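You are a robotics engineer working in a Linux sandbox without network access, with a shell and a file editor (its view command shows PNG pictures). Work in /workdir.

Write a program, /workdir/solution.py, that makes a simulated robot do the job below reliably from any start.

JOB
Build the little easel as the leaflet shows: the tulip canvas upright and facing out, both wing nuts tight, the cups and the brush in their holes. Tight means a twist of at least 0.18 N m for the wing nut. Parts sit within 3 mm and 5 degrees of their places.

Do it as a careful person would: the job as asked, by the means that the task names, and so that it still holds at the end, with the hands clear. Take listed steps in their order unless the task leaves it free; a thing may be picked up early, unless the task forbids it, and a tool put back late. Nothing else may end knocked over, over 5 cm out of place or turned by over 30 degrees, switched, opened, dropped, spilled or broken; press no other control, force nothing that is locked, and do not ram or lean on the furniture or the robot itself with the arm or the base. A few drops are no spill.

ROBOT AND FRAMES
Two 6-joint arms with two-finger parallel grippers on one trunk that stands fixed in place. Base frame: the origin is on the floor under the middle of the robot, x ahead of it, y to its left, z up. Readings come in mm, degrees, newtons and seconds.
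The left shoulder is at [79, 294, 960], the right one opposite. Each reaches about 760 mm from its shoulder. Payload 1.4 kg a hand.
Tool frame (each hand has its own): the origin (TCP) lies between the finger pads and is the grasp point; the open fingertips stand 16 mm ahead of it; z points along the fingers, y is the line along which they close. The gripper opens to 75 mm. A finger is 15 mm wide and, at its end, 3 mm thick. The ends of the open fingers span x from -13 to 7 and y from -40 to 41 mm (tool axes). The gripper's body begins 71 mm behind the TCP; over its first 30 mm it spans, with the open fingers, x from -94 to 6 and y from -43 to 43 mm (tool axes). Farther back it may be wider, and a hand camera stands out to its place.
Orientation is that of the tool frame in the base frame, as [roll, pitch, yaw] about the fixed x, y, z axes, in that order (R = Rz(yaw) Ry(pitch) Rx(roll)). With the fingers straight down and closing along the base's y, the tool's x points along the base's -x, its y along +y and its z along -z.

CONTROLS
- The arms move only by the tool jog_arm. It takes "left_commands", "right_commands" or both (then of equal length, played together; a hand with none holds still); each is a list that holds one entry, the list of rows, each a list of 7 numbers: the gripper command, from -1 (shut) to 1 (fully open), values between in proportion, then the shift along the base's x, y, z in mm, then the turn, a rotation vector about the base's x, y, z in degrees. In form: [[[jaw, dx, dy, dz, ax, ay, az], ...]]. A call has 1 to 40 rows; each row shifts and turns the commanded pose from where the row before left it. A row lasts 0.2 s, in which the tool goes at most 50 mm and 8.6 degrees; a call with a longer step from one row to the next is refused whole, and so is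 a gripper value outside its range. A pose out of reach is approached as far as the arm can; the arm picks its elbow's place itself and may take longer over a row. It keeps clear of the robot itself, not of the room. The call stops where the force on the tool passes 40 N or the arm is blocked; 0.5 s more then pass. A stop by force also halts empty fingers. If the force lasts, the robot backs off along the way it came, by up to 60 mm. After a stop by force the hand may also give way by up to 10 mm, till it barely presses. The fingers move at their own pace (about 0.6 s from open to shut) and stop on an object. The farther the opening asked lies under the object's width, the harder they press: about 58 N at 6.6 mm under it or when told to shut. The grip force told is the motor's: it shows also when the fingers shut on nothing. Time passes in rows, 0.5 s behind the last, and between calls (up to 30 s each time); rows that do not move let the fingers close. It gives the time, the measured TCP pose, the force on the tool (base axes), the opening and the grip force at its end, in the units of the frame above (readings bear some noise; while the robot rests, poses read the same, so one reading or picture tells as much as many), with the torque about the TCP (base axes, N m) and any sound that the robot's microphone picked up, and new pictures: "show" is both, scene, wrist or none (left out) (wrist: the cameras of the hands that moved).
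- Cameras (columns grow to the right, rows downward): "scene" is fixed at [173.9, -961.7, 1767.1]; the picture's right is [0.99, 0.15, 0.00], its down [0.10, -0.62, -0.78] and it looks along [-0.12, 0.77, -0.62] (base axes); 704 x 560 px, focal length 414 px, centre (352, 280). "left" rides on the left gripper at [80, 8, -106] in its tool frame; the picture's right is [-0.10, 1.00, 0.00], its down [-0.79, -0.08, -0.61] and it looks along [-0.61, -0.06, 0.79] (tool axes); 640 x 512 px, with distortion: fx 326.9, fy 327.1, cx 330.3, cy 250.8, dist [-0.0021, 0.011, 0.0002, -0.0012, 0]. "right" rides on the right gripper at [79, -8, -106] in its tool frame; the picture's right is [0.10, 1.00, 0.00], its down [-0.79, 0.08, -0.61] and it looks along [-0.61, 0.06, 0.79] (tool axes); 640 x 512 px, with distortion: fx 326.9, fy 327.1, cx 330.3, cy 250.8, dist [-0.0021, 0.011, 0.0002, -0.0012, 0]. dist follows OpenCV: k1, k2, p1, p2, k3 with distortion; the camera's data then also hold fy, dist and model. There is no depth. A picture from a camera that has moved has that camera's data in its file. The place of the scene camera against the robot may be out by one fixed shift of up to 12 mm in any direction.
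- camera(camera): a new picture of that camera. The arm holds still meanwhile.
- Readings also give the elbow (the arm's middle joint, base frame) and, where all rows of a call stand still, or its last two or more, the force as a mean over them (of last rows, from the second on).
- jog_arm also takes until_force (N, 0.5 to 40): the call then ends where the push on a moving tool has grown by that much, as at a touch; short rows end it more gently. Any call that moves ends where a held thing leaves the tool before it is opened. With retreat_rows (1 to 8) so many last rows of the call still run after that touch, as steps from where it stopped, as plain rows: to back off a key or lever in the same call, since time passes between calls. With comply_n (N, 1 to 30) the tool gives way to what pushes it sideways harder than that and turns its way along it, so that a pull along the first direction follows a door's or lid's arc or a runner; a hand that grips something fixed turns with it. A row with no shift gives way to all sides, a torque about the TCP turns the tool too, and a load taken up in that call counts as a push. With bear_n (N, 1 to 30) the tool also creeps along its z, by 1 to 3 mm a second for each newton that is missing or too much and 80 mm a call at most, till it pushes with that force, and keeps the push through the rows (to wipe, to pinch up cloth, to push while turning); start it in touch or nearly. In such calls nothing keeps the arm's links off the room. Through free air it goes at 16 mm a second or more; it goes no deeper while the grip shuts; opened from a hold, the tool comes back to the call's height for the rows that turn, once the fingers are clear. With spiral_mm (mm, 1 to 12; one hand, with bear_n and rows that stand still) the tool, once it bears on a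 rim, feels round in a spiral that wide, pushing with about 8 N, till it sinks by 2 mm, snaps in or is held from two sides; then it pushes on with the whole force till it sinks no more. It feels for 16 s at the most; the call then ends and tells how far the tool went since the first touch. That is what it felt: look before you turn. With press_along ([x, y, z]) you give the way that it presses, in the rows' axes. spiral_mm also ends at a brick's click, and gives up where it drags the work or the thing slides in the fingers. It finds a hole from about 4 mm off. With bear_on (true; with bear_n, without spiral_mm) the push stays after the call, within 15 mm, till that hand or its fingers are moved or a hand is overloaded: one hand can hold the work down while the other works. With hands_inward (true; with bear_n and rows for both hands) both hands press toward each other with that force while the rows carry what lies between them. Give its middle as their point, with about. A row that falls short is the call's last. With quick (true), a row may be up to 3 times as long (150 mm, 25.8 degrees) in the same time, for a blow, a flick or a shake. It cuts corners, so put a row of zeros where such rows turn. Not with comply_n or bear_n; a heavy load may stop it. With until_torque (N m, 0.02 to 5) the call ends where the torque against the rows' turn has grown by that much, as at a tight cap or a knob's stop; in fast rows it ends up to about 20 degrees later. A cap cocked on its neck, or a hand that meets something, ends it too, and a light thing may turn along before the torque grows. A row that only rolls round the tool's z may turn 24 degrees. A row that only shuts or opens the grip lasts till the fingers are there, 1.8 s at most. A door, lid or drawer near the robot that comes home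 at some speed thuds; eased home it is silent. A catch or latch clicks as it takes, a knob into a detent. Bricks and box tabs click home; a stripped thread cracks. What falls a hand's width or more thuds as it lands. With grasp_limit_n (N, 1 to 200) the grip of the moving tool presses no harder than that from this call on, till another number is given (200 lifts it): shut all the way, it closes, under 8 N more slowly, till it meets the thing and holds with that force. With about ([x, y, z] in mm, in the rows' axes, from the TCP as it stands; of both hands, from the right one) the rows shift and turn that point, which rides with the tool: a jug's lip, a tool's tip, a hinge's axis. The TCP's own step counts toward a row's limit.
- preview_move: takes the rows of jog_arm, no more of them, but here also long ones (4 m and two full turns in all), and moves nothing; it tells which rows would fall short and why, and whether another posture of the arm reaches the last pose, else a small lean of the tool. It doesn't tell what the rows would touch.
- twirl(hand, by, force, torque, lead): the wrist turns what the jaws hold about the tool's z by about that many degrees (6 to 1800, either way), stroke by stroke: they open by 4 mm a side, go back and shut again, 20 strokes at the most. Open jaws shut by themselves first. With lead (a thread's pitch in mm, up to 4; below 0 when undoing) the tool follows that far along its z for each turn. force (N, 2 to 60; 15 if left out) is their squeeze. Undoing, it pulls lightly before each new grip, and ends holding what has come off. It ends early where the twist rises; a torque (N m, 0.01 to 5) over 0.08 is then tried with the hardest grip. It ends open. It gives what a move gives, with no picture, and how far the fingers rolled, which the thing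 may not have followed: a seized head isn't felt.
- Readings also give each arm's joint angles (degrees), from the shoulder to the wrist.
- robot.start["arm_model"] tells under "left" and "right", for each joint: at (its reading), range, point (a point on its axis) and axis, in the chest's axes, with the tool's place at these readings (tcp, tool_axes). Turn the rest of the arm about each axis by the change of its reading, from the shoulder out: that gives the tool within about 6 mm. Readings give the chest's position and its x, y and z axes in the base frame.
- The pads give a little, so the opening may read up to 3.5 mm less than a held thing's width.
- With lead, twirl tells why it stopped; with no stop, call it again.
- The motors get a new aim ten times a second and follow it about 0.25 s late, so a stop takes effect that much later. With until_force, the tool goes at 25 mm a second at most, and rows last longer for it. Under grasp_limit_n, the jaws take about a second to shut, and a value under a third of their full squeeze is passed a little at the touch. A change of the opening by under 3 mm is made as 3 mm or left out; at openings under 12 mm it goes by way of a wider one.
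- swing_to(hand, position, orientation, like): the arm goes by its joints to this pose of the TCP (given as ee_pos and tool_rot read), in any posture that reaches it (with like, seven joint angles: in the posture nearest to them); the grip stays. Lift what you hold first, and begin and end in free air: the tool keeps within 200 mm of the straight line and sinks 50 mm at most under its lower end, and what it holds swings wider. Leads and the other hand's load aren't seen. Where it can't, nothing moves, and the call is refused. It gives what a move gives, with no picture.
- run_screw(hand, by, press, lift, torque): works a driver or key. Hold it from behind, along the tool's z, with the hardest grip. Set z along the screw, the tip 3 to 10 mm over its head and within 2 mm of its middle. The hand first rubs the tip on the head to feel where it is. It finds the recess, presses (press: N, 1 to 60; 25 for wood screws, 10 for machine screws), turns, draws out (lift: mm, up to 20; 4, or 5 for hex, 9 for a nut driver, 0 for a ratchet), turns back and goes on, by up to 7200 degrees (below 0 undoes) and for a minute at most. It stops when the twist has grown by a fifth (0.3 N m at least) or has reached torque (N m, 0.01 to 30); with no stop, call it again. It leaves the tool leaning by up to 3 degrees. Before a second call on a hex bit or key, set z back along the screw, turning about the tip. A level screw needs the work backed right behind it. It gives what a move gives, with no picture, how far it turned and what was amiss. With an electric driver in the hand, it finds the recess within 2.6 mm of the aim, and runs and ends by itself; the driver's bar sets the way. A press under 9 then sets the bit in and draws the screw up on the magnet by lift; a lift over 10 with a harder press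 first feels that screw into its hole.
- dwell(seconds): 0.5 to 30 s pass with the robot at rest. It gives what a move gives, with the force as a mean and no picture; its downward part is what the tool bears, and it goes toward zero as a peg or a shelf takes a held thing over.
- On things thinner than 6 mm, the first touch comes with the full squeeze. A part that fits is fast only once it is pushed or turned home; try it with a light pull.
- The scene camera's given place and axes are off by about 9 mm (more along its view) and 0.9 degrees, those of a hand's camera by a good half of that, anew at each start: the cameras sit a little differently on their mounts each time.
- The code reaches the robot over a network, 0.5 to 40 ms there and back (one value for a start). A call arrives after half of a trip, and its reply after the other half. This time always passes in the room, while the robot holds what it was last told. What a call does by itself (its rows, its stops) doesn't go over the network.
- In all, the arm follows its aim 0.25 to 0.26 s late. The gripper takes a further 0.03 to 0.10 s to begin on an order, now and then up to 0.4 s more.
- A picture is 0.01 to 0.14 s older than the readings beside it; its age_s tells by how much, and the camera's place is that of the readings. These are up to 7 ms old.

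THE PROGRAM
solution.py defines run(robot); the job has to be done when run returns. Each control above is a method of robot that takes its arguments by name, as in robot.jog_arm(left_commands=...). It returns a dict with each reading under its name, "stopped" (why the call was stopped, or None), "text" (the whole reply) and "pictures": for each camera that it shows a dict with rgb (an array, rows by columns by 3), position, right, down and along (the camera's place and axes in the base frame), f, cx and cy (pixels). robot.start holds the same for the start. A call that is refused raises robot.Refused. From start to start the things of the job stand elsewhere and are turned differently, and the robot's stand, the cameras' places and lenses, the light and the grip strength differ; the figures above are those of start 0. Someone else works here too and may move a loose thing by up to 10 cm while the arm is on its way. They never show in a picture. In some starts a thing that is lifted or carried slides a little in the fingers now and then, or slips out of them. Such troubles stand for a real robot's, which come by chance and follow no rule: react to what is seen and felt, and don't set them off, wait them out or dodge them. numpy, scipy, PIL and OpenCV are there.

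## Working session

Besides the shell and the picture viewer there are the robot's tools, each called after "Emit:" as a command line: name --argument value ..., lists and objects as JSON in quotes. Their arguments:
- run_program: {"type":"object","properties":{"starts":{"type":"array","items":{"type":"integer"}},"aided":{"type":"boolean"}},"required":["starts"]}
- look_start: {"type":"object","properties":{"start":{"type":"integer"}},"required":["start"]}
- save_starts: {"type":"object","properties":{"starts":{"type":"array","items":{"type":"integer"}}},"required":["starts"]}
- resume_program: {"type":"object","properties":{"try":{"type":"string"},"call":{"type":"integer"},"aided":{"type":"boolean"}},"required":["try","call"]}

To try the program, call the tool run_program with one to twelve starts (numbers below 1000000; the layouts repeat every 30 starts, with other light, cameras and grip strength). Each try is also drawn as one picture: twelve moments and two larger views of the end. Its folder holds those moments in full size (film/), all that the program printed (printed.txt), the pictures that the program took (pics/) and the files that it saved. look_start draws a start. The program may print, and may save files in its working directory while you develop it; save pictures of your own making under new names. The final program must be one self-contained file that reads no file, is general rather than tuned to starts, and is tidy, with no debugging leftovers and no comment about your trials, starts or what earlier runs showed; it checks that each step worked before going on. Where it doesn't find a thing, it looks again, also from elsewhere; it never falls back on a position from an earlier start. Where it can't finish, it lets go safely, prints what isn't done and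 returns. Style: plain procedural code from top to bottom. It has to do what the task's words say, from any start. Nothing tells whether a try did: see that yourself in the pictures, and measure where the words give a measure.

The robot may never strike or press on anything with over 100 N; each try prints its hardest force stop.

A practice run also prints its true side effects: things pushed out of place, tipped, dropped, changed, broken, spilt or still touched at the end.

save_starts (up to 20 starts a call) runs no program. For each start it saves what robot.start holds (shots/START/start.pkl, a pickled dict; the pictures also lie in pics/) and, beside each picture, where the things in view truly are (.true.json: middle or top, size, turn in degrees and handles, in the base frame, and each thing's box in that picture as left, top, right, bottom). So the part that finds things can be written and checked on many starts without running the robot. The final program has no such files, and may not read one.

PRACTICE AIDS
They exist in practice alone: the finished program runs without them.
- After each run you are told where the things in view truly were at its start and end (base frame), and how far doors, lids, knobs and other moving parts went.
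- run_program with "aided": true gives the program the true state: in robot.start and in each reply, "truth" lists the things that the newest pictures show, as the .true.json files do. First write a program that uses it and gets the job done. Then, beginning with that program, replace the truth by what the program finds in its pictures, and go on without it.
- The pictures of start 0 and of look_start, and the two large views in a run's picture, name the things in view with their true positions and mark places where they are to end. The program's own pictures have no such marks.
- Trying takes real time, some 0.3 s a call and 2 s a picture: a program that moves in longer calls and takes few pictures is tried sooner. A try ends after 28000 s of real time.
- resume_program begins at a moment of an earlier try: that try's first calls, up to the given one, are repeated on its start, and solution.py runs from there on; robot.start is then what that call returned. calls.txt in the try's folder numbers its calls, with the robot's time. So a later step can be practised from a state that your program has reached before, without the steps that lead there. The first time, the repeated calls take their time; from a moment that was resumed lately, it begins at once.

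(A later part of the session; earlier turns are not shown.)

```bash
cd /workdir && wc -l src/*.py && cat build.sh && cat tmp/ed1.py && cat src/ctl.py
```

```text
   255 src/ctl.py
    28 src/dev0.py
    29 src/dev1.py
    65 src/dev2.py
    20 src/dev3.py
     9 src/dev4.py
    45 src/devlog.py
   289 src/find.py
   378 src/job.py
   185 src/kin.py
    61 src/models.py
    64 src/parts.py
   134 src/plan.py
    20 src/t1.py
    59 src/t2.py
    24 src/t3.py
    16 src/t4.py
     7 src/t5.py
    33 src/t6.py
    53 src/t7.py
    26 src/t8.py
    28 src/t9.py
   265 src/vis.py
  1156 src/work.py
  3249 total
#!/bin/bash
cd /workdir/src; cat kin.py vis.py models.py parts.py devlog.py ctl.py plan.py work.py "$@" > ../solution.py
cd ..; python lint.py
import re
def sub(path, old, new, count=1):
    s=open(path).read()
    assert s.count(old)>=1, (path, old[:60])
    assert count!=1 or s.count(old)==1, ('many', path, old[:60])
    open(path,'w').write(s.replace(old,new))
def cut(path, start, end, new=''):
    s=open(path).read(); i=s.index(start); j=s.index(end,i) if end else len(s)
    open(path,'w').write(s[:i]+new+s[j:])
W,J,F,C,P='src/work.py','src/job.py','src/find.py','src/ctl.py','src/plan.py'


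# ---------------------------------------------------------------- moving

class Trouble(Exception):
    """A step did not work out; the text says how."""


def reading(hand):
    now = S['now']
    return frame(now[hand + '_ee_pos'], Rotation.from_euler('xyz', now[hand + '_tool_rot'], degrees=True).as_matrix())


def angles(hand):
    return joints(hand, reading(hand))[0]


def tool(hand):
    return true_pose(hand, angles(hand))


def opening(hand):
    return S['now'][hand + '_opening']


def send(hand, aims, width=None, **options):
    """Plays the aims (commanded poses) row by row. True if the call ran to its end."""
    jaws = np.zeros(len(aims)) + (S['jaw'][hand] if width is None else np.clip(width / 37.5 - 1, -1, 1))
    S['jaw'][hand] = jaws[-1]
    for first in range(0, len(aims), 40):
        part = np.concatenate([[S['aim'][hand]], aims[first:first + 40]])
        rows = np.column_stack([jaws[first:first + 40], gap(part[:-1], part[1:])]).tolist()
        S['now'] = S['robot'].jog_arm(**{hand + '_commands': [rows]}, **options)
        stopped = S['now']['stopped'] or ''
        short = stopped or 'out of reach' in S['now']['text'] or norm(gap(part[-1], reading(hand))[:3]) > 45
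        log_call(hand, part, options)
        S['aim'][hand] = part[-1]
        if short:
            anchor(hand)
        check_hold(hand, stopped)
        if short:
            return False
    return True


def anchor(hand):
    """Commands the arm to where it stands, since a call that falls short leaves its commanded pose unknown."""
    now, q = S['now'], angles(hand)
    S['aim'][hand] = reading(hand)
    S['adrift'].add(hand)
    if np.minimum(q - Q_LOW, Q_HIGH - q).min() > 2.5:
        with contextlib.suppress(S['robot'].Refused):
            log_swing(hand)
            S['now'] = S['robot'].swing_to(hand=hand, position=now[hand + '_ee_pos'], orientation=now[hand + '_tool_rot'],
                                           like=now[hand + '_joint angles'])
            log('anchored', hand, S['now']['stopped'], gap(S['aim'][hand], reading(hand)))
            S['adrift'] -= set() if S['now']['stopped'] else {hand}


def check_hold(hand, stopped):
    """Notes a part that has slipped out of the fingers as lying somewhere below them."""
    held = S['held']
    if held and held['hand'] == hand and (opening(hand) < held['width'] - 4 or 'left the tool' in stopped):
        pose = tool(hand) @ held['pose']
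        under = shift(*pose[:2, 3], TABLE) @ rz(yaw_of(pose @ inv(KINDS[held['kind']]['rest']))) @ KINDS[held['kind']]['rest']
        S['things'][held['name']] = new_thing(held['kind'], held['source'] if norm((pose - held['source'])[:2, 3]) < 15 else under)
        S['held'], S['goal'][hand] = None, tool(hand)
        S['doubts'].add(held['name'])
        raise Trouble('the ' + held['name'] + ' slipped out of the fingers')


def new_thing(kind, pose):
    if 'cup' in kind:
        kind = 'cup' if pose[2, 2] > 0.9 else 'tipped cup'
    return {'kind': kind, 'model': KINDS[kind]['model'], 'pose': pose}


def in_rows(hand, path, pace):
    """Cuts a path of joint angles into commanded poses, at most pace mm and degrees apart."""
    aims = [S['aim'][hand]]
    for a, b in zip([joints(hand, aims[0])[0]] + list(path[:-1]), path):
        count = int(np.abs(b - a).max() / 9) + 1
        while True:
            poses = np.concatenate([aims[-1:], forward(hand, np.linspace(a, b, count + 1)[1:])])
            steps = gap(poses[:-1], poses[1:])
            excess = max(norm(steps[:, :3]).max() / pace[0], norm(steps[:, 3:]).max() / pace[1])
            if excess <= 1:
                break
            count = int(count * excess) + 1
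        aims += list(poses[1:])
    return np.array(aims[1:])


def set_grip(hand, width, rows=3, **options):
    send(hand, np.array([S['aim'][hand]] * rows), width, **options)


def leverage(hand, q, point):
    """For each joint, the shift (m) of a point of the tool and its turn, per radian."""
    links = chain(hand, q)
    axes = joint_axes(hand, links)
    at = (links[6][..., :3, :3] * np.asarray(point, float)[..., None, :]).sum(-1) + links[6][..., :3, 3]
    arms = at[..., None, :] - np.stack([link[..., :3, 3] for link in links[:6]], -2)
    return np.concatenate([np.cross(axes, arms) / 1000, axes], -1)


def stiffness(hand, T, point, way):
    """The force (N) for each mm that a point of the tool, held in line, is commanded beyond a stop."""
    J = leverage(hand, solve_arm(hand, T)[0], point)[:, :3]
    return way @ np.linalg.solve(1000 * J.T @ (np.radians(1 / STIFFNESS)[:, None] * J), way)


def beyond(hand, q, push=(0, 0, 0), point=(0, 0, 0)):
    """The command with which the soft joints reach q, bear the load, and push (N) with a point of the tool."""
    loads, held = [(point, push)], S['held']
    if held and held['hand'] == hand:
        loads.append((apply(held['pose'], KINDS[held['kind']]['middle']), UP * held['weight']))
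    torque = sum((leverage(hand, q, at)[..., :3] * np.asarray(force, float)[..., None, :]).sum(-1) for at, force in loads)
    return np.clip(q + S['lag'][hand] + torque / STIFFNESS, Q_LOW + 0.5, Q_HIGH - 0.5)


def drive(hand, poses, push=(0, 0, 0), point=(0, 0, 0), pace=(30, 6), **options):
    """Takes the tool through true poses."""
    S['goal'][hand] = poses[-1]
    return send(hand, in_rows(hand, beyond(hand, solve_arm(hand, np.asarray(poses))[0], push, point), pace), **options)


def glide(hand, T, step=12.0, **options):
    """Goes straight to T, in rows of step mm at most."""
    way = gap(S['goal'][hand], T)
    count = int(max(norm(way[:3]) / step, norm(way[3:]) / 5)) + 1
    return drive(hand, between(S['goal'][hand], T, count), **options)


def off_by(hand, T, point):
    return apply(tool(hand), point) - apply(T, point)


def settle(hand, T, point=(0, 0, 0), within=1.0, way=UP, tries=4, **options):
    """Goes to T through free air and corrects till the point is within so many mm, twice that along the way.

    A hand that stays far off has met something.
    """
    offs = []
    for attempt in range(tries):
        arrived = glide(hand, T, **options)
        off = off_by(hand, T, point)
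        offs.append(off)
        if norm(off) > (3.6 if not arrived else 9 if attempt else 13.2):
            log('  settle', *offs)
            S['goal'][hand], S['lag'][hand] = tool(hand), np.zeros(6)
            anchor(hand)
            raise Trouble('the ' + hand + ' hand was held up')
        if norm(off - way * (off @ way) / 2) < within:
            break
        S['lag'][hand] += 0.5 * np.clip(solve_arm(hand, T)[0] - angles(hand), -2, 2)
    log('  settle', *offs)


# ---------------------------------------------------------------- calibration

def look(hand):
    """A picture of the hand's camera, with the camera's pose and the hand itself masked out."""
    reply = S['robot'].camera(camera=hand)
    view = make_view(reply['pictures'][hand])
    view.update(hand=hand, q=angles(hand), opening=opening(hand))
    view['pose'] = camera_pose(hand, view['q'])
    view['blocked'] = cover(view, gripper(round(view['opening'])), inv(S['mount'][hand]), 3)
    log_view(view, reply)
    return view


def misses(sights, marks):
    out = np.zeros((len(sights), 6))
    for hand in SIDE:
        own = [i for i, sight in enumerate(sights) if sight['hand'] == hand]
        if own:
            q, C, mark = (np.array([sights[i][key] for i in own]) for key in ('q', 'C', 'mark'))
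            out[own] = untwist(inv(marks[mark]) @ camera_pose(hand, q) @ C)
    return out


def note_sight(view, result, mark):
    """Keeps a measured pose of something that stands still, for the arm's calibration."""
    slop = adjoint(inv(S['mount'][view['hand']] @ result['C'])) * [0.5, 0.5, 0.5, 0.12, 0.12, 0.12]
    spread = np.linalg.inv(result['info'] + np.eye(6) * 1e-3) + slop @ slop.T
    S['sights'].append({'hand': view['hand'], 'q': view['q'], 'C': result['C'], 'mark': mark,
                        'weight': np.linalg.inv(np.linalg.cholesky(spread))})


def oddness():
    """How unusual both arms' errors are, in spreads; a shoulder's level shift counts by what is left of it at the tool."""
    away = np.array([S['errors'][hand] - ARM_USUAL for hand in SIDE])
    for row, hand in zip(away, SIDE):
        q = joints(hand, frame((400, 300 * SIDE[hand], 850), DOWN))[0]
        row[12:14] = (true_pose(hand, q) - forward(hand, q))[:2, 3] - [1.4, 0]
    return away / ARM_SPREAD


def calibrate():
    """Adjusts both arms' errors and the places of the things seen till all sights agree."""
    sights, size = S['sights'], len(ARM_USUAL)
    weights = np.array([sight['weight'] for sight in sights])
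    own = np.array([sight['mark'] for sight in sights])
    for scale in (30, 8, 4, 3):
        marks = np.array(S['marks'])
        miss, odd = misses(sights, marks), oddness()
        J = np.zeros((len(sights), 6, 2 * size + 3 * len(marks)))
        hold = np.eye(J.shape[2]) / 100
        for k in range(size):
            for hand in SIDE:
                S['errors'][hand][k] += 0.01
            change, odder = (misses(sights, marks) - miss) / 0.01, (oddness() - odd) / 0.01
            for i, hand in enumerate(SIDE):
                S['errors'][hand][k] -= 0.01
                J[:, :, i * size + k] = change * np.array([sight['hand'] == hand for sight in sights])[:, None]
                hold[i * size:(i + 1) * size, i * size + k] = odder[i]
        for k, step in enumerate(np.eye(3) * 0.01):
            J[np.arange(len(sights)), :, 2 * size + 3 * own + k] = (misses(sights, nudged(marks, step)) - miss) / 0.01
        miss = (weights @ miss[..., None])[..., 0]
        trust = 1 / np.sqrt(1 + (norm(miss) / scale) ** 2)
        J = np.vstack([((weights @ J) * trust[:, None, None]).reshape(6 * len(sights), -1), hold])
        step = -np.linalg.solve(J.T @ J, J.T @ np.concatenate([(miss * trust[:, None]).ravel(), odd.ravel(), np.zeros(3 * len(marks))]))
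        for i, hand in enumerate(SIDE):
            S['errors'][hand] += step[i * size:(i + 1) * size]
        S['marks'] = list(nudged(marks, step[2 * size:].reshape(-1, 3)))
    log('calibrate', len(sights), np.sort(norm(miss))[[len(miss) // 2, -1]], *[S['errors'][hand].round(1) for hand in SIDE])


def nudged(T, step):
    """The pose slid over the table and turned about its own origin by step (x, y, yaw)."""
    step = np.asarray(step, float)
    return frame(T[..., :3, 3] + step * [1, 1, 0], (rz(step[..., 2]) @ T)[..., :3, :3])


def begin(robot):
    S.clear()
    S.update(robot=robot, now=robot.start, sights=[], marks=[], jaw={hand: 1.0 for hand in SIDE},
             errors={hand: ARM_USUAL.copy() for hand in SIDE}, mount={hand: mount(hand) for hand in SIDE})
    S.update(aim={hand: reading(hand) for hand in SIDE}, goal={hand: tool(hand) for hand in SIDE},
             lag={hand: np.zeros(6) for hand in SIDE}, things={}, held=None, blank={}, doubts=set(), failed=[], keep_off=[], shunned=[],
             adrift=set(), chance=np.random.default_rng(0),
             table=np.array([[100, -820], [860, 840]]), prepared=0, done=0, unchecked=None, riding=None, upset=False)


def find_camera(hand):
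    views = []
    for width in (30, 50, 75):
        set_grip(hand, width, 4)
        views.append(look(hand))
        views[-1]['blocked'][:] = 0
    S['mount'][hand], support = find_mount(hand, views)
    S['blank'][hand] = {key: views[-1][key] for key in ('hand', 'fx', 'fy', 'cx', 'cy', 'dist')}
    S['blank'][hand]['blocked'] = cover(views[-1], gripper(75), inv(S['mount'][hand]), 3)
    log('mount', hand, untwist(inv(mount(hand)) @ S['mount'][hand]), support)
```

```bash
cd /workdir && cat src/plan.py
```

```text
# ---------------------------------------------------------------- keeping clear

def bounds(model):
    """The model's bodies as boxes (low and high corner) in its own frame."""
    return np.array([(body['corners'].min(0), body['corners'].max(0)) for body in model['solids']])


@functools.lru_cache(200)
def hand_balls(width):
    """The hand with its camera as balls (x, y, z, radius) in the tool frame."""
    rows = [(14.5, 1.5, -3.5, 2), (8, 2, -10, 3), (0, 2.8, -17, 3), (-10, 3.8, -25, 4), (-22, 6, -33, 3), (-35, 9, -41, 3),
            (-48, 11.5, -53, 3), (-66, 13, -80, 4)]
    balls = [(x, s * (width / 2 + r), z, r) for z, r, back, count in rows for x in np.linspace(back, 5.6 - r, count) for s in (-1, 1)]
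    balls += [(x, y, -82, 21) for x in (-76, -44, -12) for y in (-27, 0, 27)]
    balls += [(-48, 0, -125, 40), (-46, 0, -160, 42), (0, 0, -122, 13), (25, 0, -122, 13), (50, 0, -122, 13)]
    return np.array(balls)


def fill(model, size=17.0):
    """Balls that cover a model."""
    balls = []
    for low, high in bounds(model):
        counts = np.ceil((high - low) / size).astype(int)
        cell = (high - low) / counts
        balls += [(*(low + cell * (np.array(i) + 0.5)), norm(cell) / 2) for i in np.ndindex(*counts)]
    return np.array(balls)


def balls_on(links, hand, width, load=None):
    """The centres (stack, ball, xyz) and radii of the balls that make up an arm with these links, its hand and its load."""
    own = np.vstack([hand_balls(round(width)), [87, 9 * SIDE[hand], -115, 18]] + ([] if load is None else [load]))
    centres = [apply(links[6], own[:, :3]), apply(links[4], [(0, 0, 0), (52, 0, 0), (0, 0, 74)]),
               apply(links[2], [(0, 0, 0), (65, 0, 55), (125, 0, 60), (185, 0, 60)])]
    return np.concatenate(centres, -2), np.concatenate([own[:, 3], [42, 36, 45, 48, 42, 40, 40]])


def arm_balls(hand, q, width, load=None):
    return balls_on(frame(S['errors'][hand][12:15]) @ np.array(chain(hand, true_joints(hand, q))), hand, width, load)


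def boxes_of(model, pose):
    return [(inv(pose), low, high) for low, high in bounds(model)]


def without(*names):
    return {name: thing for name, thing in S['things'].items() if name not in names}


def scenery(things):
    """Boxes for the robot's stand and for these things."""
    boxes = [(np.eye(4), np.array(low, float), np.array(high, float)) for low, high in ROBOT]
    return boxes + [box for thing in things.values() for box in boxes_of(thing['model'], thing['pose'])]


def arm_boxes(hand, q, width=75, load=None, margin=0):
    centres, radii = arm_balls(hand, q, width, load)
    return [(np.eye(4), c - r - margin, c + r + margin) for c, r in zip(centres, radii) if r > 5]


def obstacles(hand):
    """All that an arm has to keep off just now, but the table top."""
    other = OTHER[hand]
    return scenery(S['things']) + S['keep_off'] + arm_boxes(other, angles(other), opening(other), load_of(other), 25)


def room(centres, radii, boxes, cap=40.0):
    """The least distance (at most cap) from each stack's balls to the boxes."""
    least = np.full(len(centres), cap)
    lows, highs = (centres - radii[:, None]).min(1) - cap, (centres + radii[:, None]).max(1) + cap
    for T, low, high in boxes:
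        middle, half = apply(inv(T), (low + high) / 2), np.abs(T[:3, :3].T) @ (high - low) / 2
        near = np.nonzero(((middle + half > lows) & (middle - half < highs)).all(1))[0]
        if len(near):
            out = np.abs(apply(T, centres[near]) - (low + high) / 2) - (high - low) / 2
            distance = norm(np.maximum(out, 0)) + np.minimum(out.max(-1), 0) - radii
            least[near] = np.minimum(least[near], distance.min(1))
    return least


def clearances(hand, q, width, boxes, load=None, floor=TABLE):
    """The room round the whole arm, and round its bulky parts.

    The robot shuns its own body by its readings and as if its fingers were open, so that arm must be clear of it too.
    """
    centres, radii = arm_balls(hand, q, width, load)
    height, big = centres[..., 2] - radii - floor + np.where(radii < 4, 8, 0), radii > 12
    bulk = np.minimum(room(centres[:, big], radii[big], boxes), room(*balls_on(chain(hand, q), hand, 71), scenery({})))
    return np.min([room(centres[:, ~big], radii[~big], boxes), height.min(1), bulk], 0), bulk


def clearance(*arguments):
    return clearances(*arguments)[0]


def finely(path, step):
    """The path of joint angles cut up so that no point of the arm goes more than about step mm at a time."""
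    return np.vstack([np.linspace(a, b, int(np.abs(b - a) @ LEVERS / step) + 2) for a, b in zip(path, path[1:])])


def route(hand, start, goal, width, boxes, load=None):
    """Joint angles to pass on a free way from start to goal, or None. The room asked for grows away from both ends."""
    ends = np.array([start, goal])
    tight = np.minimum(clearance(hand, ends, width, boxes, load, TABLE + 35) - 1.5, 3)
    places = true_pose(hand, ends)
    chance = np.random.default_rng(0)

    def free(path, most):
        q = finely([start] + path, 14)
        gone = norm(true_pose(hand, q)[:, None, :3, 3] - places[:, :3, 3])
        needed = np.minimum(most, (tight + np.where(tight < 0, 0.15, most / 150) * gone).min(1))
        return all((clearance(hand, q[some], width, boxes, load, TABLE + 35) >= needed[some]).all()
                   for some in (slice(None, None, 7), slice(None)))

    def beside(T, offset):
        return np.clip(solve_arm(hand, frame(offset) @ T)[0], Q_LOW + 4, Q_HIGH - 4)

    def ways():
        yield [goal]
        for level in np.arange(places[:, 2, 3].min() + 40, 1180, 40):
            yield [beside(T, UP * (level - T[2, 3])) for T in places if level > T[2, 3]] + [goal]
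        for attempt in range(300):
            first, last = (beside(T, chance.uniform([-80, -60, 0], [70, 60, 150]) * chance.uniform(0.2, 1)) for T in places)
            middle = (first + last) / 2 + chance.normal(0, 1, 6) * [15, 15, 15, 20, 15, 20] - [0, 20, 0, 0, 0, 0]
            yield [first, np.clip(middle, Q_LOW + 4, Q_HIGH - 4), last, goal]

    return next((path for most in (22, 12, 6) for path in ways() if free(path, most)), None)


LEVERS = np.array([7, 7, 6, 4, 3, 2])
PLATFORM = block(-150, 163, -436, 436, 795, 860)
ROBOT = [((-150, -441, 790), (168, 441, 865)), ((-78, -78, 860), (78, 78, 1800)),
         ((-10, 230, 860), (130, 370, 1025)), ((-10, -370, 860), (130, -230, 1025))]
```

```bash
cd /workdir && sed -n 1,420p src/work.py
```

```text
# ---------------------------------------------------------------- going places

def load_of(hand):
    held = S['held']
    if held is None or held['hand'] != hand:
        return None
    balls = fill(held['model'])
    return np.column_stack([apply(held['pose'], balls[:, :3]), balls[:, 3]])


def travel(hand, T, width=None):
    """Takes the tool to T on a way that is free of all that is known, the slower the less room there is."""
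    if hand in S['adrift']:
        anchor(hand)
    load, start, boxes = load_of(hand), angles(hand), obstacles(hand)
    path = route(hand, start, solve_arm(hand, T)[0], width or opening(hand), boxes, load)
    if path is None:
        raise Trouble('no free way for the ' + hand + ' arm')
    q = finely([start] + path, 7)
    free = minimum_filter1d(clearance(hand, q, width or opening(hand), boxes, load), 13)
    rows = np.cumsum(1 / np.clip(free / 4, 2.5, 10)).astype(int)
    S['goal'][hand], S['lag'][hand] = T, np.zeros(6)
    aims = in_rows(hand, beyond(hand, q[np.diff(rows, append=-1) != 0]), (42, 7.5) if load is None else (30, 6))
    if len(aims) > 1:
        aims = np.concatenate([aims[:-1], between(aims[-2], aims[-1], 6)[[2, 4, 5]]])
    if not send(hand, aims, width) or hand not in S['adrift'] and norm(gap(tool(hand), T)[:3]) > 16:
        log('stopped off', gap(T, tool(hand)))
        anchor(hand)
        S['goal'][hand] = tool(hand)
        raise Trouble('the ' + hand + ' arm was stopped on its way')
    if hand in S['adrift']:
        anchor(hand)
        S['goal'][hand] = tool(hand)


def posture(hand, x, y, z, yaw, pitch):
    """A tool pose given for the left hand, mirrored for the right one."""
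    return shift(x, SIDE[hand] * y, z) @ rz(SIDE[hand] * yaw) @ ry(-pitch) @ frame(R=DOWN)


def park(hand):
    T = posture(hand, 250, 480, 1000, 30, 10)
    if norm(gap(tool(hand), T)[:3]) > 30:
        travel(hand, T, 75)


def effort(hand, poses, width, boxes, least=2.0):
    """How awkward it is to pass through poses (stations, candidates, 4, 4); infinite where it can't be done."""
    q, slack = solve_arm(hand, poses)
    slack = slack.min(0)
    cost = np.full(len(slack), np.inf)
    for some in np.array_split(np.nonzero(slack > 3)[0], len(slack) // 3000 + 1):
        if len(some):
            free, bulk = np.reshape(clearances(hand, q[:, some].reshape(-1, 6), width, boxes), (2, len(q), -1)).min(1).clip(1)
            cost[some] = np.where(free > least, 8 / (slack[some] - 1) + 5 / free + 20 / (bulk + 6) - 0.43, np.inf)
    return cost


# ---------------------------------------------------------------- looking closely

def firmness(pose, shifts, turns):
    """A prior in a model's own frame, from spreads along and about the axes that its pose is given in."""
    R = np.kron(np.eye(2), pose[:3, :3])
    return R.T @ np.diag(1 / np.square([*shifts, *turns])) @ R


def in_front(view, name):
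    """The other things, as they might hide this one in the view."""
    others = [(thing['model'], inv(view['pose']) @ thing['pose']) for key, thing in S['things'].items() if key != name]
    held, other = S['held'], OTHER[view['hand']]
    if held:
        others.append((held['model'], inv(view['pose']) @ tool(held['hand']) @ held['pose']))
    return others + [(PLATFORM, inv(view['pose'])), (bulky(round(opening(other)), other), inv(view['pose']) @ tool(other))]


def sight(view, name, reach=0, slack=4.0, rise=1.0):
    """Fits a thing that rests on the table to the view, near where it was last seen.

    The brush and the canvas may lean in their holders; they then count as standing straight where the fingers would take them.
    """
    thing, others = S['things'][name], in_front(view, name)

    def fitted(pose, tilt):
        prior = inv(view['pose']) @ pose
        start = best_shift(view, thing['model'], prior, reach, others) if reach else prior
        hold = firmness(pose, (slack, slack, rise), (tilt, tilt, slack))
        result = fit(view, thing['model'], start, hold, others, (6, 4, 2.5, 1.5, 1, 0.8) if reach else (2.5, 1.5, 1, 0.8), prior)
        return dict(result, pose=view['pose'] @ result['C'])

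    result = fitted(thing['pose'], 0.3)
    if result['support'] < 0.75 and thing['kind'] in LEANS and thing['pose'][2, 2] > 0.9:
        best = max((fitted(thing['pose'] @ shift(z=z) @ frame(R=rot(lean)) @ shift(z=-z), 2) for lean in LEANS[name] for z in (0, 70)),
                   key=lambda r: r['support'])
        if best['support'] > max(result['support'] + 0.12, 0.7):
            result = dict(best, pose=frame(apply(best['pose'], 70 * UP) - 70 * UP) @ rz(yaw_of(best['pose'])))
    log_fit(view, name, thing['model'], result, others, gap(thing['pose'], result['pose']))
    return result


LEANS = {'brush': apply(rz(np.arange(0, 360, 60)), (4.5, 0, 0)), 'canvas': np.outer((-10, -5, 5, 10), (1, 0, 0))}


def lookouts(hand, point, distance, boxes, count=500):
    """Tool poses, in free air and within reach, from which the hand's camera sees the point."""
    chance = S['chance']
    heading = np.degrees(np.arctan2(point[1] - 300 * SIDE[hand], point[0] - 60))
    turn = rz(heading + chance.uniform(-110, 110, count)) @ ry(chance.uniform(-60, 20, count)) @ rx(chance.uniform(-30, 30, count))
    poses = frame(point) @ turn @ frame(R=DOWN) @ shift(0.37 * distance - 80, 0, 106 - 0.93 * distance)
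    return poses[np.isfinite(effort(hand, poses[None], 75, boxes, 25)) & (poses[:, 2, 3] > TABLE + 80)]


def look_at(hand, name, distance):
    """A view of the thing from about that distance, from where most of it is in sight."""
    thing = S['things'][name]
    poses = lookouts(hand, thing['pose'][:3, 3], distance, obstacles(hand))[:8]
    views = [dict(S['blank'][hand], pose=T @ S['mount'][hand]) for T in poses]
    shown = [len(contour(view, thing['model'], inv(view['pose']) @ thing['pose'], in_front(view, name))[0]) for view in views]
    if shown:
        travel(hand, poses[np.argmax(shown)], 75)
    return look(hand)


def study_base(hand, count):
    """Looks at the base from postures unlike those before, which teaches the arm's errors."""
    for _ in range(count):
        poses = lookouts(hand, S['things']['base']['pose'][:3, 3], 250, obstacles(hand))
        if len(poses) == 0:
            return
        before = np.array([np.zeros(6)] + [s['q'] for s in S['sights'] if s['hand'] == hand])
        travel(hand, poses[norm(solve_arm(hand, poses)[0][:, None] - before).min(1).argmax()], 75)
        view = look(hand)
        result = fit(view, BASE, best_shift(view, BASE, inv(view['pose']) @ S['marks'][-1], 25), [15, 15, 15, 4, 4, 4],
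                     in_front(view, 'base'), (6, 4, 2.5, 1.5, 1, 0.8))
        log_fit(view, 'study', BASE, result, (), gap(S['marks'][-1], view['pose'] @ result['C']))
        if result['support'] > 0.75 and result['count'] > 100:
            note_sight(view, result, len(S['marks']) - 1)
            calibrate()
            S['things']['base']['pose'] = S['marks'][-1]
        elif result['support'] < 0.5 and result['count'] > 100:
            S['doubts'].add('base')
            raise Trouble('the base is not where it was')


# ---------------------------------------------------------------- choosing a grip

def grip_poses(kind):
    return np.array([grip['pose'] for grip in KINDS[kind]['grips']])


def wide(kind, askew=0.0):
    """The opening with which the fingers come down on a part, when turned askew to it by so many degrees."""
    a, width = np.radians(abs(askew)), KINDS[kind]['grips'][0]['width']
    return width + 16 + 150 * a if kind == 'canvas' else (width + 24 * np.sin(a)) / np.cos(a) + 16 - 8 * (a > 0)


def way_up(kind, T, askew):
    """The shift from the grip to where the tool hovers; it slants for a canvas tilted in its slot, and by the robot's platform."""
    across = T[..., :3, 1]
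    if kind == 'canvas' and askew:
        return 30 * unit(UP - across * across[..., 2:])
    away = ([1, 0, 0] - across * across[..., :1]) * [1, 1, 0]
    return HOVER * unit(UP + away * np.clip((215 - T[..., 0, 3:]) / 50, 0, 1))


def both_hands(function, *arguments):
    return [np.array(part) for part in zip(*[function(hand, *arguments) for hand in SIDE])]


def distrust(hand, T):
    """The extra cost of tool poses like those that have failed in this step."""
    return sum(3 * np.exp(-norm((T - move['T']) * [3, 3, 3, 0.02]).sum(-1)) for move in S['failed'] if move['hand'] == hand)


def pick_costs(hand, kind, poses, boxes, askew=0.0):
    """For each pose of a part and each grip: the least cost of taking it so, and the tool's pose for that.

    A part that is gripped askew turns into line as the fingers shut: the canvas tilts in its slot, all else turns on the table.
    """
    G, same = grip_poses(kind), KINDS[kind]['same']
    T = poses[:, None, None] @ same[:, None] @ G
    pivots = frame(apply(T, PAD[:3, 3])) if kind != 'canvas' else poses[:, None, None] @ shift(z=6.5) @ ry(90)
    T = pivots @ rz(askew) @ inv(pivots) @ T
    cost = np.full(T.shape[:3], np.inf)
    some = (T[..., 2, 2] < -0.3) & (np.abs(T[..., 2, 1]) < 0.22) & (wide(kind, askew) <= 75)
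    lifts = frame(np.array([0, 0.45, 1])[:, None, None] * way_up(kind, T[some], askew))
    cost[some] = effort(hand, lifts @ T[some], wide(kind, askew), boxes)
    if kind == 'washer':
        cost[some] += effort(hand, T[some][None], 20, boxes, 1.5) / 2 + 10 * (apply(T[some], (0, 0, 16))[:, 2] < TABLE + 1.5)
    cost += distrust(hand, T)
    best = cost.argmin(1)
    index = np.arange(len(poses))[:, None], best, np.arange(len(G))
    return cost[index], T[index]


def place_costs(hand, step, things):
    """For each grip: the least cost of putting the part in its place with it, and the part's goal in the base for that."""
    kind = step['kind']
    G, width = grip_poses(kind), KINDS[kind]['grips'][0]['width']
    goals = step['goal'] @ (spins(rz, 15) if kind == 'nut' else KINDS[kind]['same'])
    stations = [frame(step['out'] * height) for height in np.linspace(5 * (kind in ('washer', 'nut')), step['lead'], 4)]
    stations += [frame(step['hover'])]
    T = (things['base']['pose'] @ np.array(stations))[:, None, None] @ goals[:, None] @ G
    boxes = scenery(things) + [(np.eye(4), np.array(ROBOT[0][0]) - 15, np.array(ROBOT[0][1]) + 15)]
    cost = effort(hand, T.reshape(len(stations), -1, 4, 4), min(width + 8, 75), boxes, 1.2).reshape(T.shape[1:3]) + distrust(hand, T[0])
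    after = both_hands(pinch_costs if kind == 'peg' else wrench_costs, step, things, 3)[0].min() / 2 if kind in ('peg', 'nut') else 0
    return cost.min(0) + own_costs(kind) + after, goals[cost.argmin(0)]


def grip_costs(kind, boxes):
    """The grips' own costs; infinite for those in which the hand would meet these boxes of the part."""
    balls = np.vstack([hand_balls(round(wide(kind))), [87, 0, -115, 24]])
    free = room(apply(grip_poses(kind), balls[:, :3]), balls[:, 3], boxes)
    return np.array([grip['cost'] for grip in KINDS[kind]['grips']]) + np.where(free > 2, 0, np.inf)


@functools.lru_cache(20)
def own_costs(kind):
    return grip_costs(kind, boxes_of(KINDS[kind]['model'], np.eye(4)))


@functools.lru_cache(20)
def built(count):
    """The easel after so many steps."""
    return joined((BASE, np.eye(4)), *[(KINDS[step['kind']]['model'], step['goal']) for step in STEPS[:count]])


def easel(pose):
    """The base with all that has been fitted to it; it is recognised by its own edges alone."""
    return {'kind': 'base', 'model': dict(BASE, solids=built(S['done'] + bool(S['riding']))['solids']), 'pose': pose}


def scene_at(site, step):
    """The easel at the site as it will be before the step, with all that will still be in its holder then."""
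    count = [other is step for other in STEPS].index(True)
    gone = [other['kind'] for other in STEPS[:count + 1]]
    things = {name: thing for name, thing in S['things'].items() if thing['kind'] in HOLDERS + STORED and thing['kind'] not in gone}
    return dict(things, base={'model': built(count), 'pose': site})


def last_step(kind):
    return [step for step in STEPS if step['kind'] in kind][-1]


def free_spots(kind, boxes, count=160):
    """Poses in which such a part could rest on the table with room about it."""
    model = KINDS[kind]['model']
    balls, chance = fill(model, 30), np.random.default_rng(S['done'] + len(S['failed']))
    x, y, yaw = chance.uniform([240, -560, 0], [520, 560, 360], (4000, 3)).T
    poses = shift(x, y, TABLE) @ rz(yaw) @ centred(model, KINDS[kind]['rest'])
    centres = apply(poses, balls[:, :3])
    free = room(centres, balls[:, 3], boxes, 35) * on_table(centres, 35).all(1)
    order = np.argsort(-free, kind='stable')[:count]
    return poses[order[free[order] > 5]]


def next_move(name, step, things, keep_off=()):
    """The cheapest next move of the part among these things: into the easel, or to a spot from which it gets there.

    Without a step the part is only put by for later, clear of the boxes keep_off.
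    """
    kind, pose, boxes = S['things'][name]['kind'], S['things'][name]['pose'][None], scenery(things)

    def move(cost, T, askew=0.0, **target):
        side, grip = np.unravel_index(cost.argmin(), cost.shape)
        return dict(name=name, cost=cost.min(), hand=list(SIDE)[side], grip=KINDS[kind]['grips'][grip], T=T[side, 0, grip], askew=askew,
                    **{key: value[side, grip] for key, value in target.items()})

    take, T = both_hands(pick_costs, kind, pose, boxes)
    finish, goals, tipped = take[:, 0] + np.inf, T[:, 0], kind == 'tipped cup'
    if not tipped:
        finish, goals = both_hands(place_costs, step or last_step(kind), things if step else scene_at(S['site'], last_step(kind)))
    moves = [move(take[:, 0] + finish + (0 if step else np.inf), T, goal=goals)]
    if moves[0]['cost'] < 5 or np.isinf(finish).all() and not tipped:
        return moves[0]
    later = boxes + boxes_of(built(len(STEPS)), S['site'])
    pegs_due = any(other['kind'] == 'peg' for other in STEPS[S['done']:])
    taken = later + list(keep_off) + [(inv(S['site']), *box) for box in ELBOW_ROOM[:1 + pegs_due]]
    spots = np.concatenate([free_spots(way, taken) for way in [kind, 'cup'][:1 + tipped]])
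    if len(spots) == 0:
        return moves[0]
    at_spot, tools = both_hands(pick_costs, kind, spots, later)
    for _ in range(3):
        to_go = np.where(tipped & (spots[:, 2, 2] > 0.9), 0, (at_spot + finish[:, None]).min((0, 2)))
        onward = at_spot + own_costs(kind) + to_go[:, None] + (8 if kind in STORED else 3)
        finish = np.minimum(finish, onward.min(1))
    spot = np.take_along_axis(tools, onward.argmin(1)[:, None, :, None, None], 1)[:, 0] @ inv(grip_poses(kind))
    moves.append(move(take[:, 0] + onward.min(1), T, spot=spot))
    for askew in np.outer(KINDS[kind].get('askew', (8, 16, 25, 35)), (1, -1)).ravel():
        if min(m['cost'] for m in moves) > 9 + abs(askew) / 8 + 5 * (kind in STORED):
            take, T = both_hands(pick_costs, kind, pose, boxes, askew)
            extra = abs(askew) / 2 if kind == 'canvas' else 2 + abs(askew) / 8
            moves.append(move(take[:, 0] + onward.min(1) + extra, T, askew, spot=spot))
    return min(moves, key=lambda m: m['cost'])


def neighbours(points, *but):
    """The parts that can be put aside, each after its distance from the points, the nearest first."""
    return sorted((norm(apply(thing['pose'], thing['model']['points'])[:, None] - points).min(), name)
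                  for name, thing in without(*but).items() if thing['kind'] not in ('base', 'washer', 'brush') + HOLDERS)


def plan_move(name, step, keep_off=(), waiting=()):
    """The part's next move or, if other parts are in its way, the next move of one of these."""
    move, things = next_move(name, step, without(name), keep_off), S['things']
    if move['cost'] < 20 or len(waiting) > 1:
        return move
    near = [things[name]['pose'][:3, 3]] + [apply(S['site'], spot) for spot in ((0, -110, 0), (-170, 30, 0), (170, 30, 0)) if step]
    blockers = [other for distance, other in neighbours(near, name, *waiting)[:6]]
    easier = next_move(name, step, without(name, *blockers), keep_off)
    if not easier['cost'] + 12 < move['cost']:
        return move
    for other in blockers[::-1]:
        fewer = [blocker for blocker in blockers if blocker != other]
        trial = next_move(name, step, without(name, *fewer), keep_off) if fewer else move
        if trial['cost'] < easier['cost'] + 8:
            blockers, easier = fewer, trial
    keep_off = list(keep_off) + arm_boxes(easier['hand'], solve_arm(easier['hand'], easier['T'])[0])
    firsts = [plan_move(other, None, keep_off, (*waiting, name)) for other in blockers]
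    moves = [dict(first, cost=first['cost'] + easier['cost'] + 8 * (len(blockers) - 1)) for first in firsts]
    return min(moves + [move], key=lambda option: option['cost'])


def fingers_behind(hand, point, ahead, top, boxes, count):
    """Poses in which the shut fingers, just over the table, would first touch a part up to that high at the point.

    Gives them with the way up from there and the height of the touch. Where room is scarce, more are drawn round the roomiest.
    """
    balls, heading = hand_balls(0), np.degrees(np.arctan2(point[1] - 300 * SIDE[hand], point[0] - 60))
    leans = S['chance'].uniform([-140, -64, -62, 5], [140, 40, 62, top + 5], (count, 4))
    for spread in (5, 3, 2, 0):
        turns = rz(heading + leans[:, 0]) @ ry(leans[:, 1]) @ rx(leans[:, 2]) @ frame(R=DOWN)
        at = apply(turns, balls[:, :3])
        height = at[..., 2] - (at[..., 2] - balls[:, 3]).min(1, keepdims=True) + 1.5
        first = np.arange(len(at)), np.where(height < leans[:, 3:], at @ ahead + balls[:, 3], -np.inf).argmax(1)
        T = frame(point * [1, 1, 0] + (TABLE + height[first])[:, None] * UP - at[first] - balls[first[1], 3:] * ahead) @ turns
        up = 12 * UP - 20 * T[:, :3, 2]
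        q, slack = solve_arm(hand, frame([up, 0 * up]) @ T)
        slack -= 360 * (balls[(height - balls[:, 3]).argmin(1), 3] > 3)
        some = np.argsort(-slack.min(0))[:max((slack.min(0) > 0).sum(), 1)]
        ease = np.minimum(slack[:, some], clearance(hand, q[:, some].reshape(-1, 6), 0, boxes).reshape(2, -1)).min(0)
        if (ease > 5).sum() > 8 or ease.max() < -4 * spread:
            break
        leans = np.tile(leans[some[np.argsort(-ease)[:10]]], (25, 1))
        leans[10:, :3] += S['chance'].normal(0, spread, leans[10:, :3].shape)
    some = some[ease > 2]
    return T[some], up[some], height[first][some]


def pushes(kind, pose, boxes, tries):
    """The pushes that a part can be given, square to a side: at the middle they shift it, near one end they turn it about the other."""
    model, found = KINDS[kind]['model'], []
    middle, own = apply(pose, KINDS[kind]['middle']) * [1, 1, 0] + (TABLE + 4) * UP, boxes_of(model, pose)
    balls, size, core = fill(model, 12), np.ptp(bounds(model)), [(T, low + 1.5, high - 1.5) for T, low, high in own]
    centres, gone = apply(pose, balls[:, :3]), np.arange(0, min(1.3 * size + 10, 110), 18)
    for turn, end in itertools.product(range(0, 360, 90 if size > 60 else 30), (0, -1, 1)):
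        ahead, across = rz(yaw_of(pose @ inv(KINDS[kind]['rest'])) + turn)[:3, :2].T
        length = np.ptp(centres @ across)
        if end and length < 60:
            continue
        ray = middle + 0.3 * end * length * across - np.arange(150.0)[:, None] * ahead
        start = ray[np.nonzero(room(ray[:, None], np.zeros(1), own) < 6)[0].max()]
        pivot = middle - (0.45 * end * length or 1e5) * across
        motions = frame(pivot) @ rz(-np.degrees(gone / ((start - pivot) @ across))) @ frame(-pivot)
        free = room(apply(motions, centres), balls[:, 3], boxes)
        count = np.cumprod((free > np.minimum(free[0] - 1 + gone / 6, 5)) & on_table(apply(motions, centres), -20).all(1)).sum()
        path = apply(motions, start) - start + 6 * ahead
        far = norm(np.abs(apply(motions, middle)[:, :2]) - [60, 300]).clip(480)
        toil = 3 + gone / 60 + (far - far[0]).clip(0) / 3
        for hand in list(SIDE) * int(count > 1):
            T, up, height = fingers_behind(hand, start, ahead, centres[:, 2].max() + 5 - TABLE, boxes + core, tries)
            if len(T) == 0:
                continue
            cost = effort(hand, frame([up, 0 * up]) @ T, 0, boxes, 4) + height / 8
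            cost += effort(hand, frame([up, up / 2, 0 * up]) @ T, 0, own, 2.5) / 4
            some, worst = np.argsort(cost)[:40], 0
            for k in range(1, count):
                worst = np.maximum(worst, effort(hand, (frame(path[k]) @ T[some])[None], 0, boxes, 4))
                best = (cost[some] + worst).argmin()
                found.append(dict(cost=cost[some[best]] + worst[best] + toil[k], hand=hand, T=T[some[best]], askew=0.0,
                                  up=up[some[best]], path=path[:k + 1], motion=motions[k], pose=motions[k] @ pose))
    return [push for push in found if np.isfinite(push['cost'])]


def plan_push(name):
    """The first of up to three pushes that bring a part to where it can be gripped, or None."""
    kind, boxes = S['things'][name]['kind'], scenery(without(name))
    plans = [dict(name=name, pose=S['things'][name]['pose'], cost=0)]
    for depth in range(3):
        plans = [{**push, **plan, 'pose': push['pose'], 'cost': plan['cost'] + push['cost']}
                 for plan in plans for push in pushes(kind, plan['pose'], boxes, max(14000 // len(plans) ** 2, 500))]
        if not plans:
            break
        poses = np.array([plan['pose'] for plan in plans])
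        cost = np.min([(both_hands(pick_costs, kind, poses, boxes, askew)[0] + own_costs(kind)).min((0, 2)) + abs(askew) / 5
                       for askew in (0, -16, 16)], 0) * 2 + [plan['cost'] for plan in plans]
        if np.isfinite(cost.min()):
            return plans[cost.argmin()]
        plans = [plans[k] for k in np.random.default_rng(0).permutation(len(plans))[:20]]
    return None


def make_room(name, keep_off):
    """The move of a neighbour that leaves no room for a push, or None."""
    points = apply(S['things'][name]['pose'], S['things'][name]['model']['points'])
    keep_off = list(keep_off) + [(np.eye(4), points.min(0) - 130, points.max(0) + 130)]
    moves = (next_move(other, None, without(other), keep_off) for distance, other in neighbours(points, name) if distance < 130)
    return next((move for move in moves if np.isfinite(move['cost'])), None)


def any_move(names, step, keep_off=()):
    """The cheapest next move of one of these parts; failing that, a push for a part that is hard to grip where it lies."""
    move = min((plan_move(name, step, keep_off) for name in names), key=lambda move: move['cost'])
    for name in dict.fromkeys([*names, move['name']]) if move['cost'] > 40 else ():
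        kind, pose = S['things'][name]['kind'], S['things'][name]['pose']
        take = both_hands(pick_costs, kind, pose[None], scenery(without(name)))[0] + own_costs(kind)
        if kind not in STORED + ('cup',) and take.min() > 8:
            first = plan_push(name) or np.isinf(move['cost']) and make_room(name, keep_off)
            if first:
```

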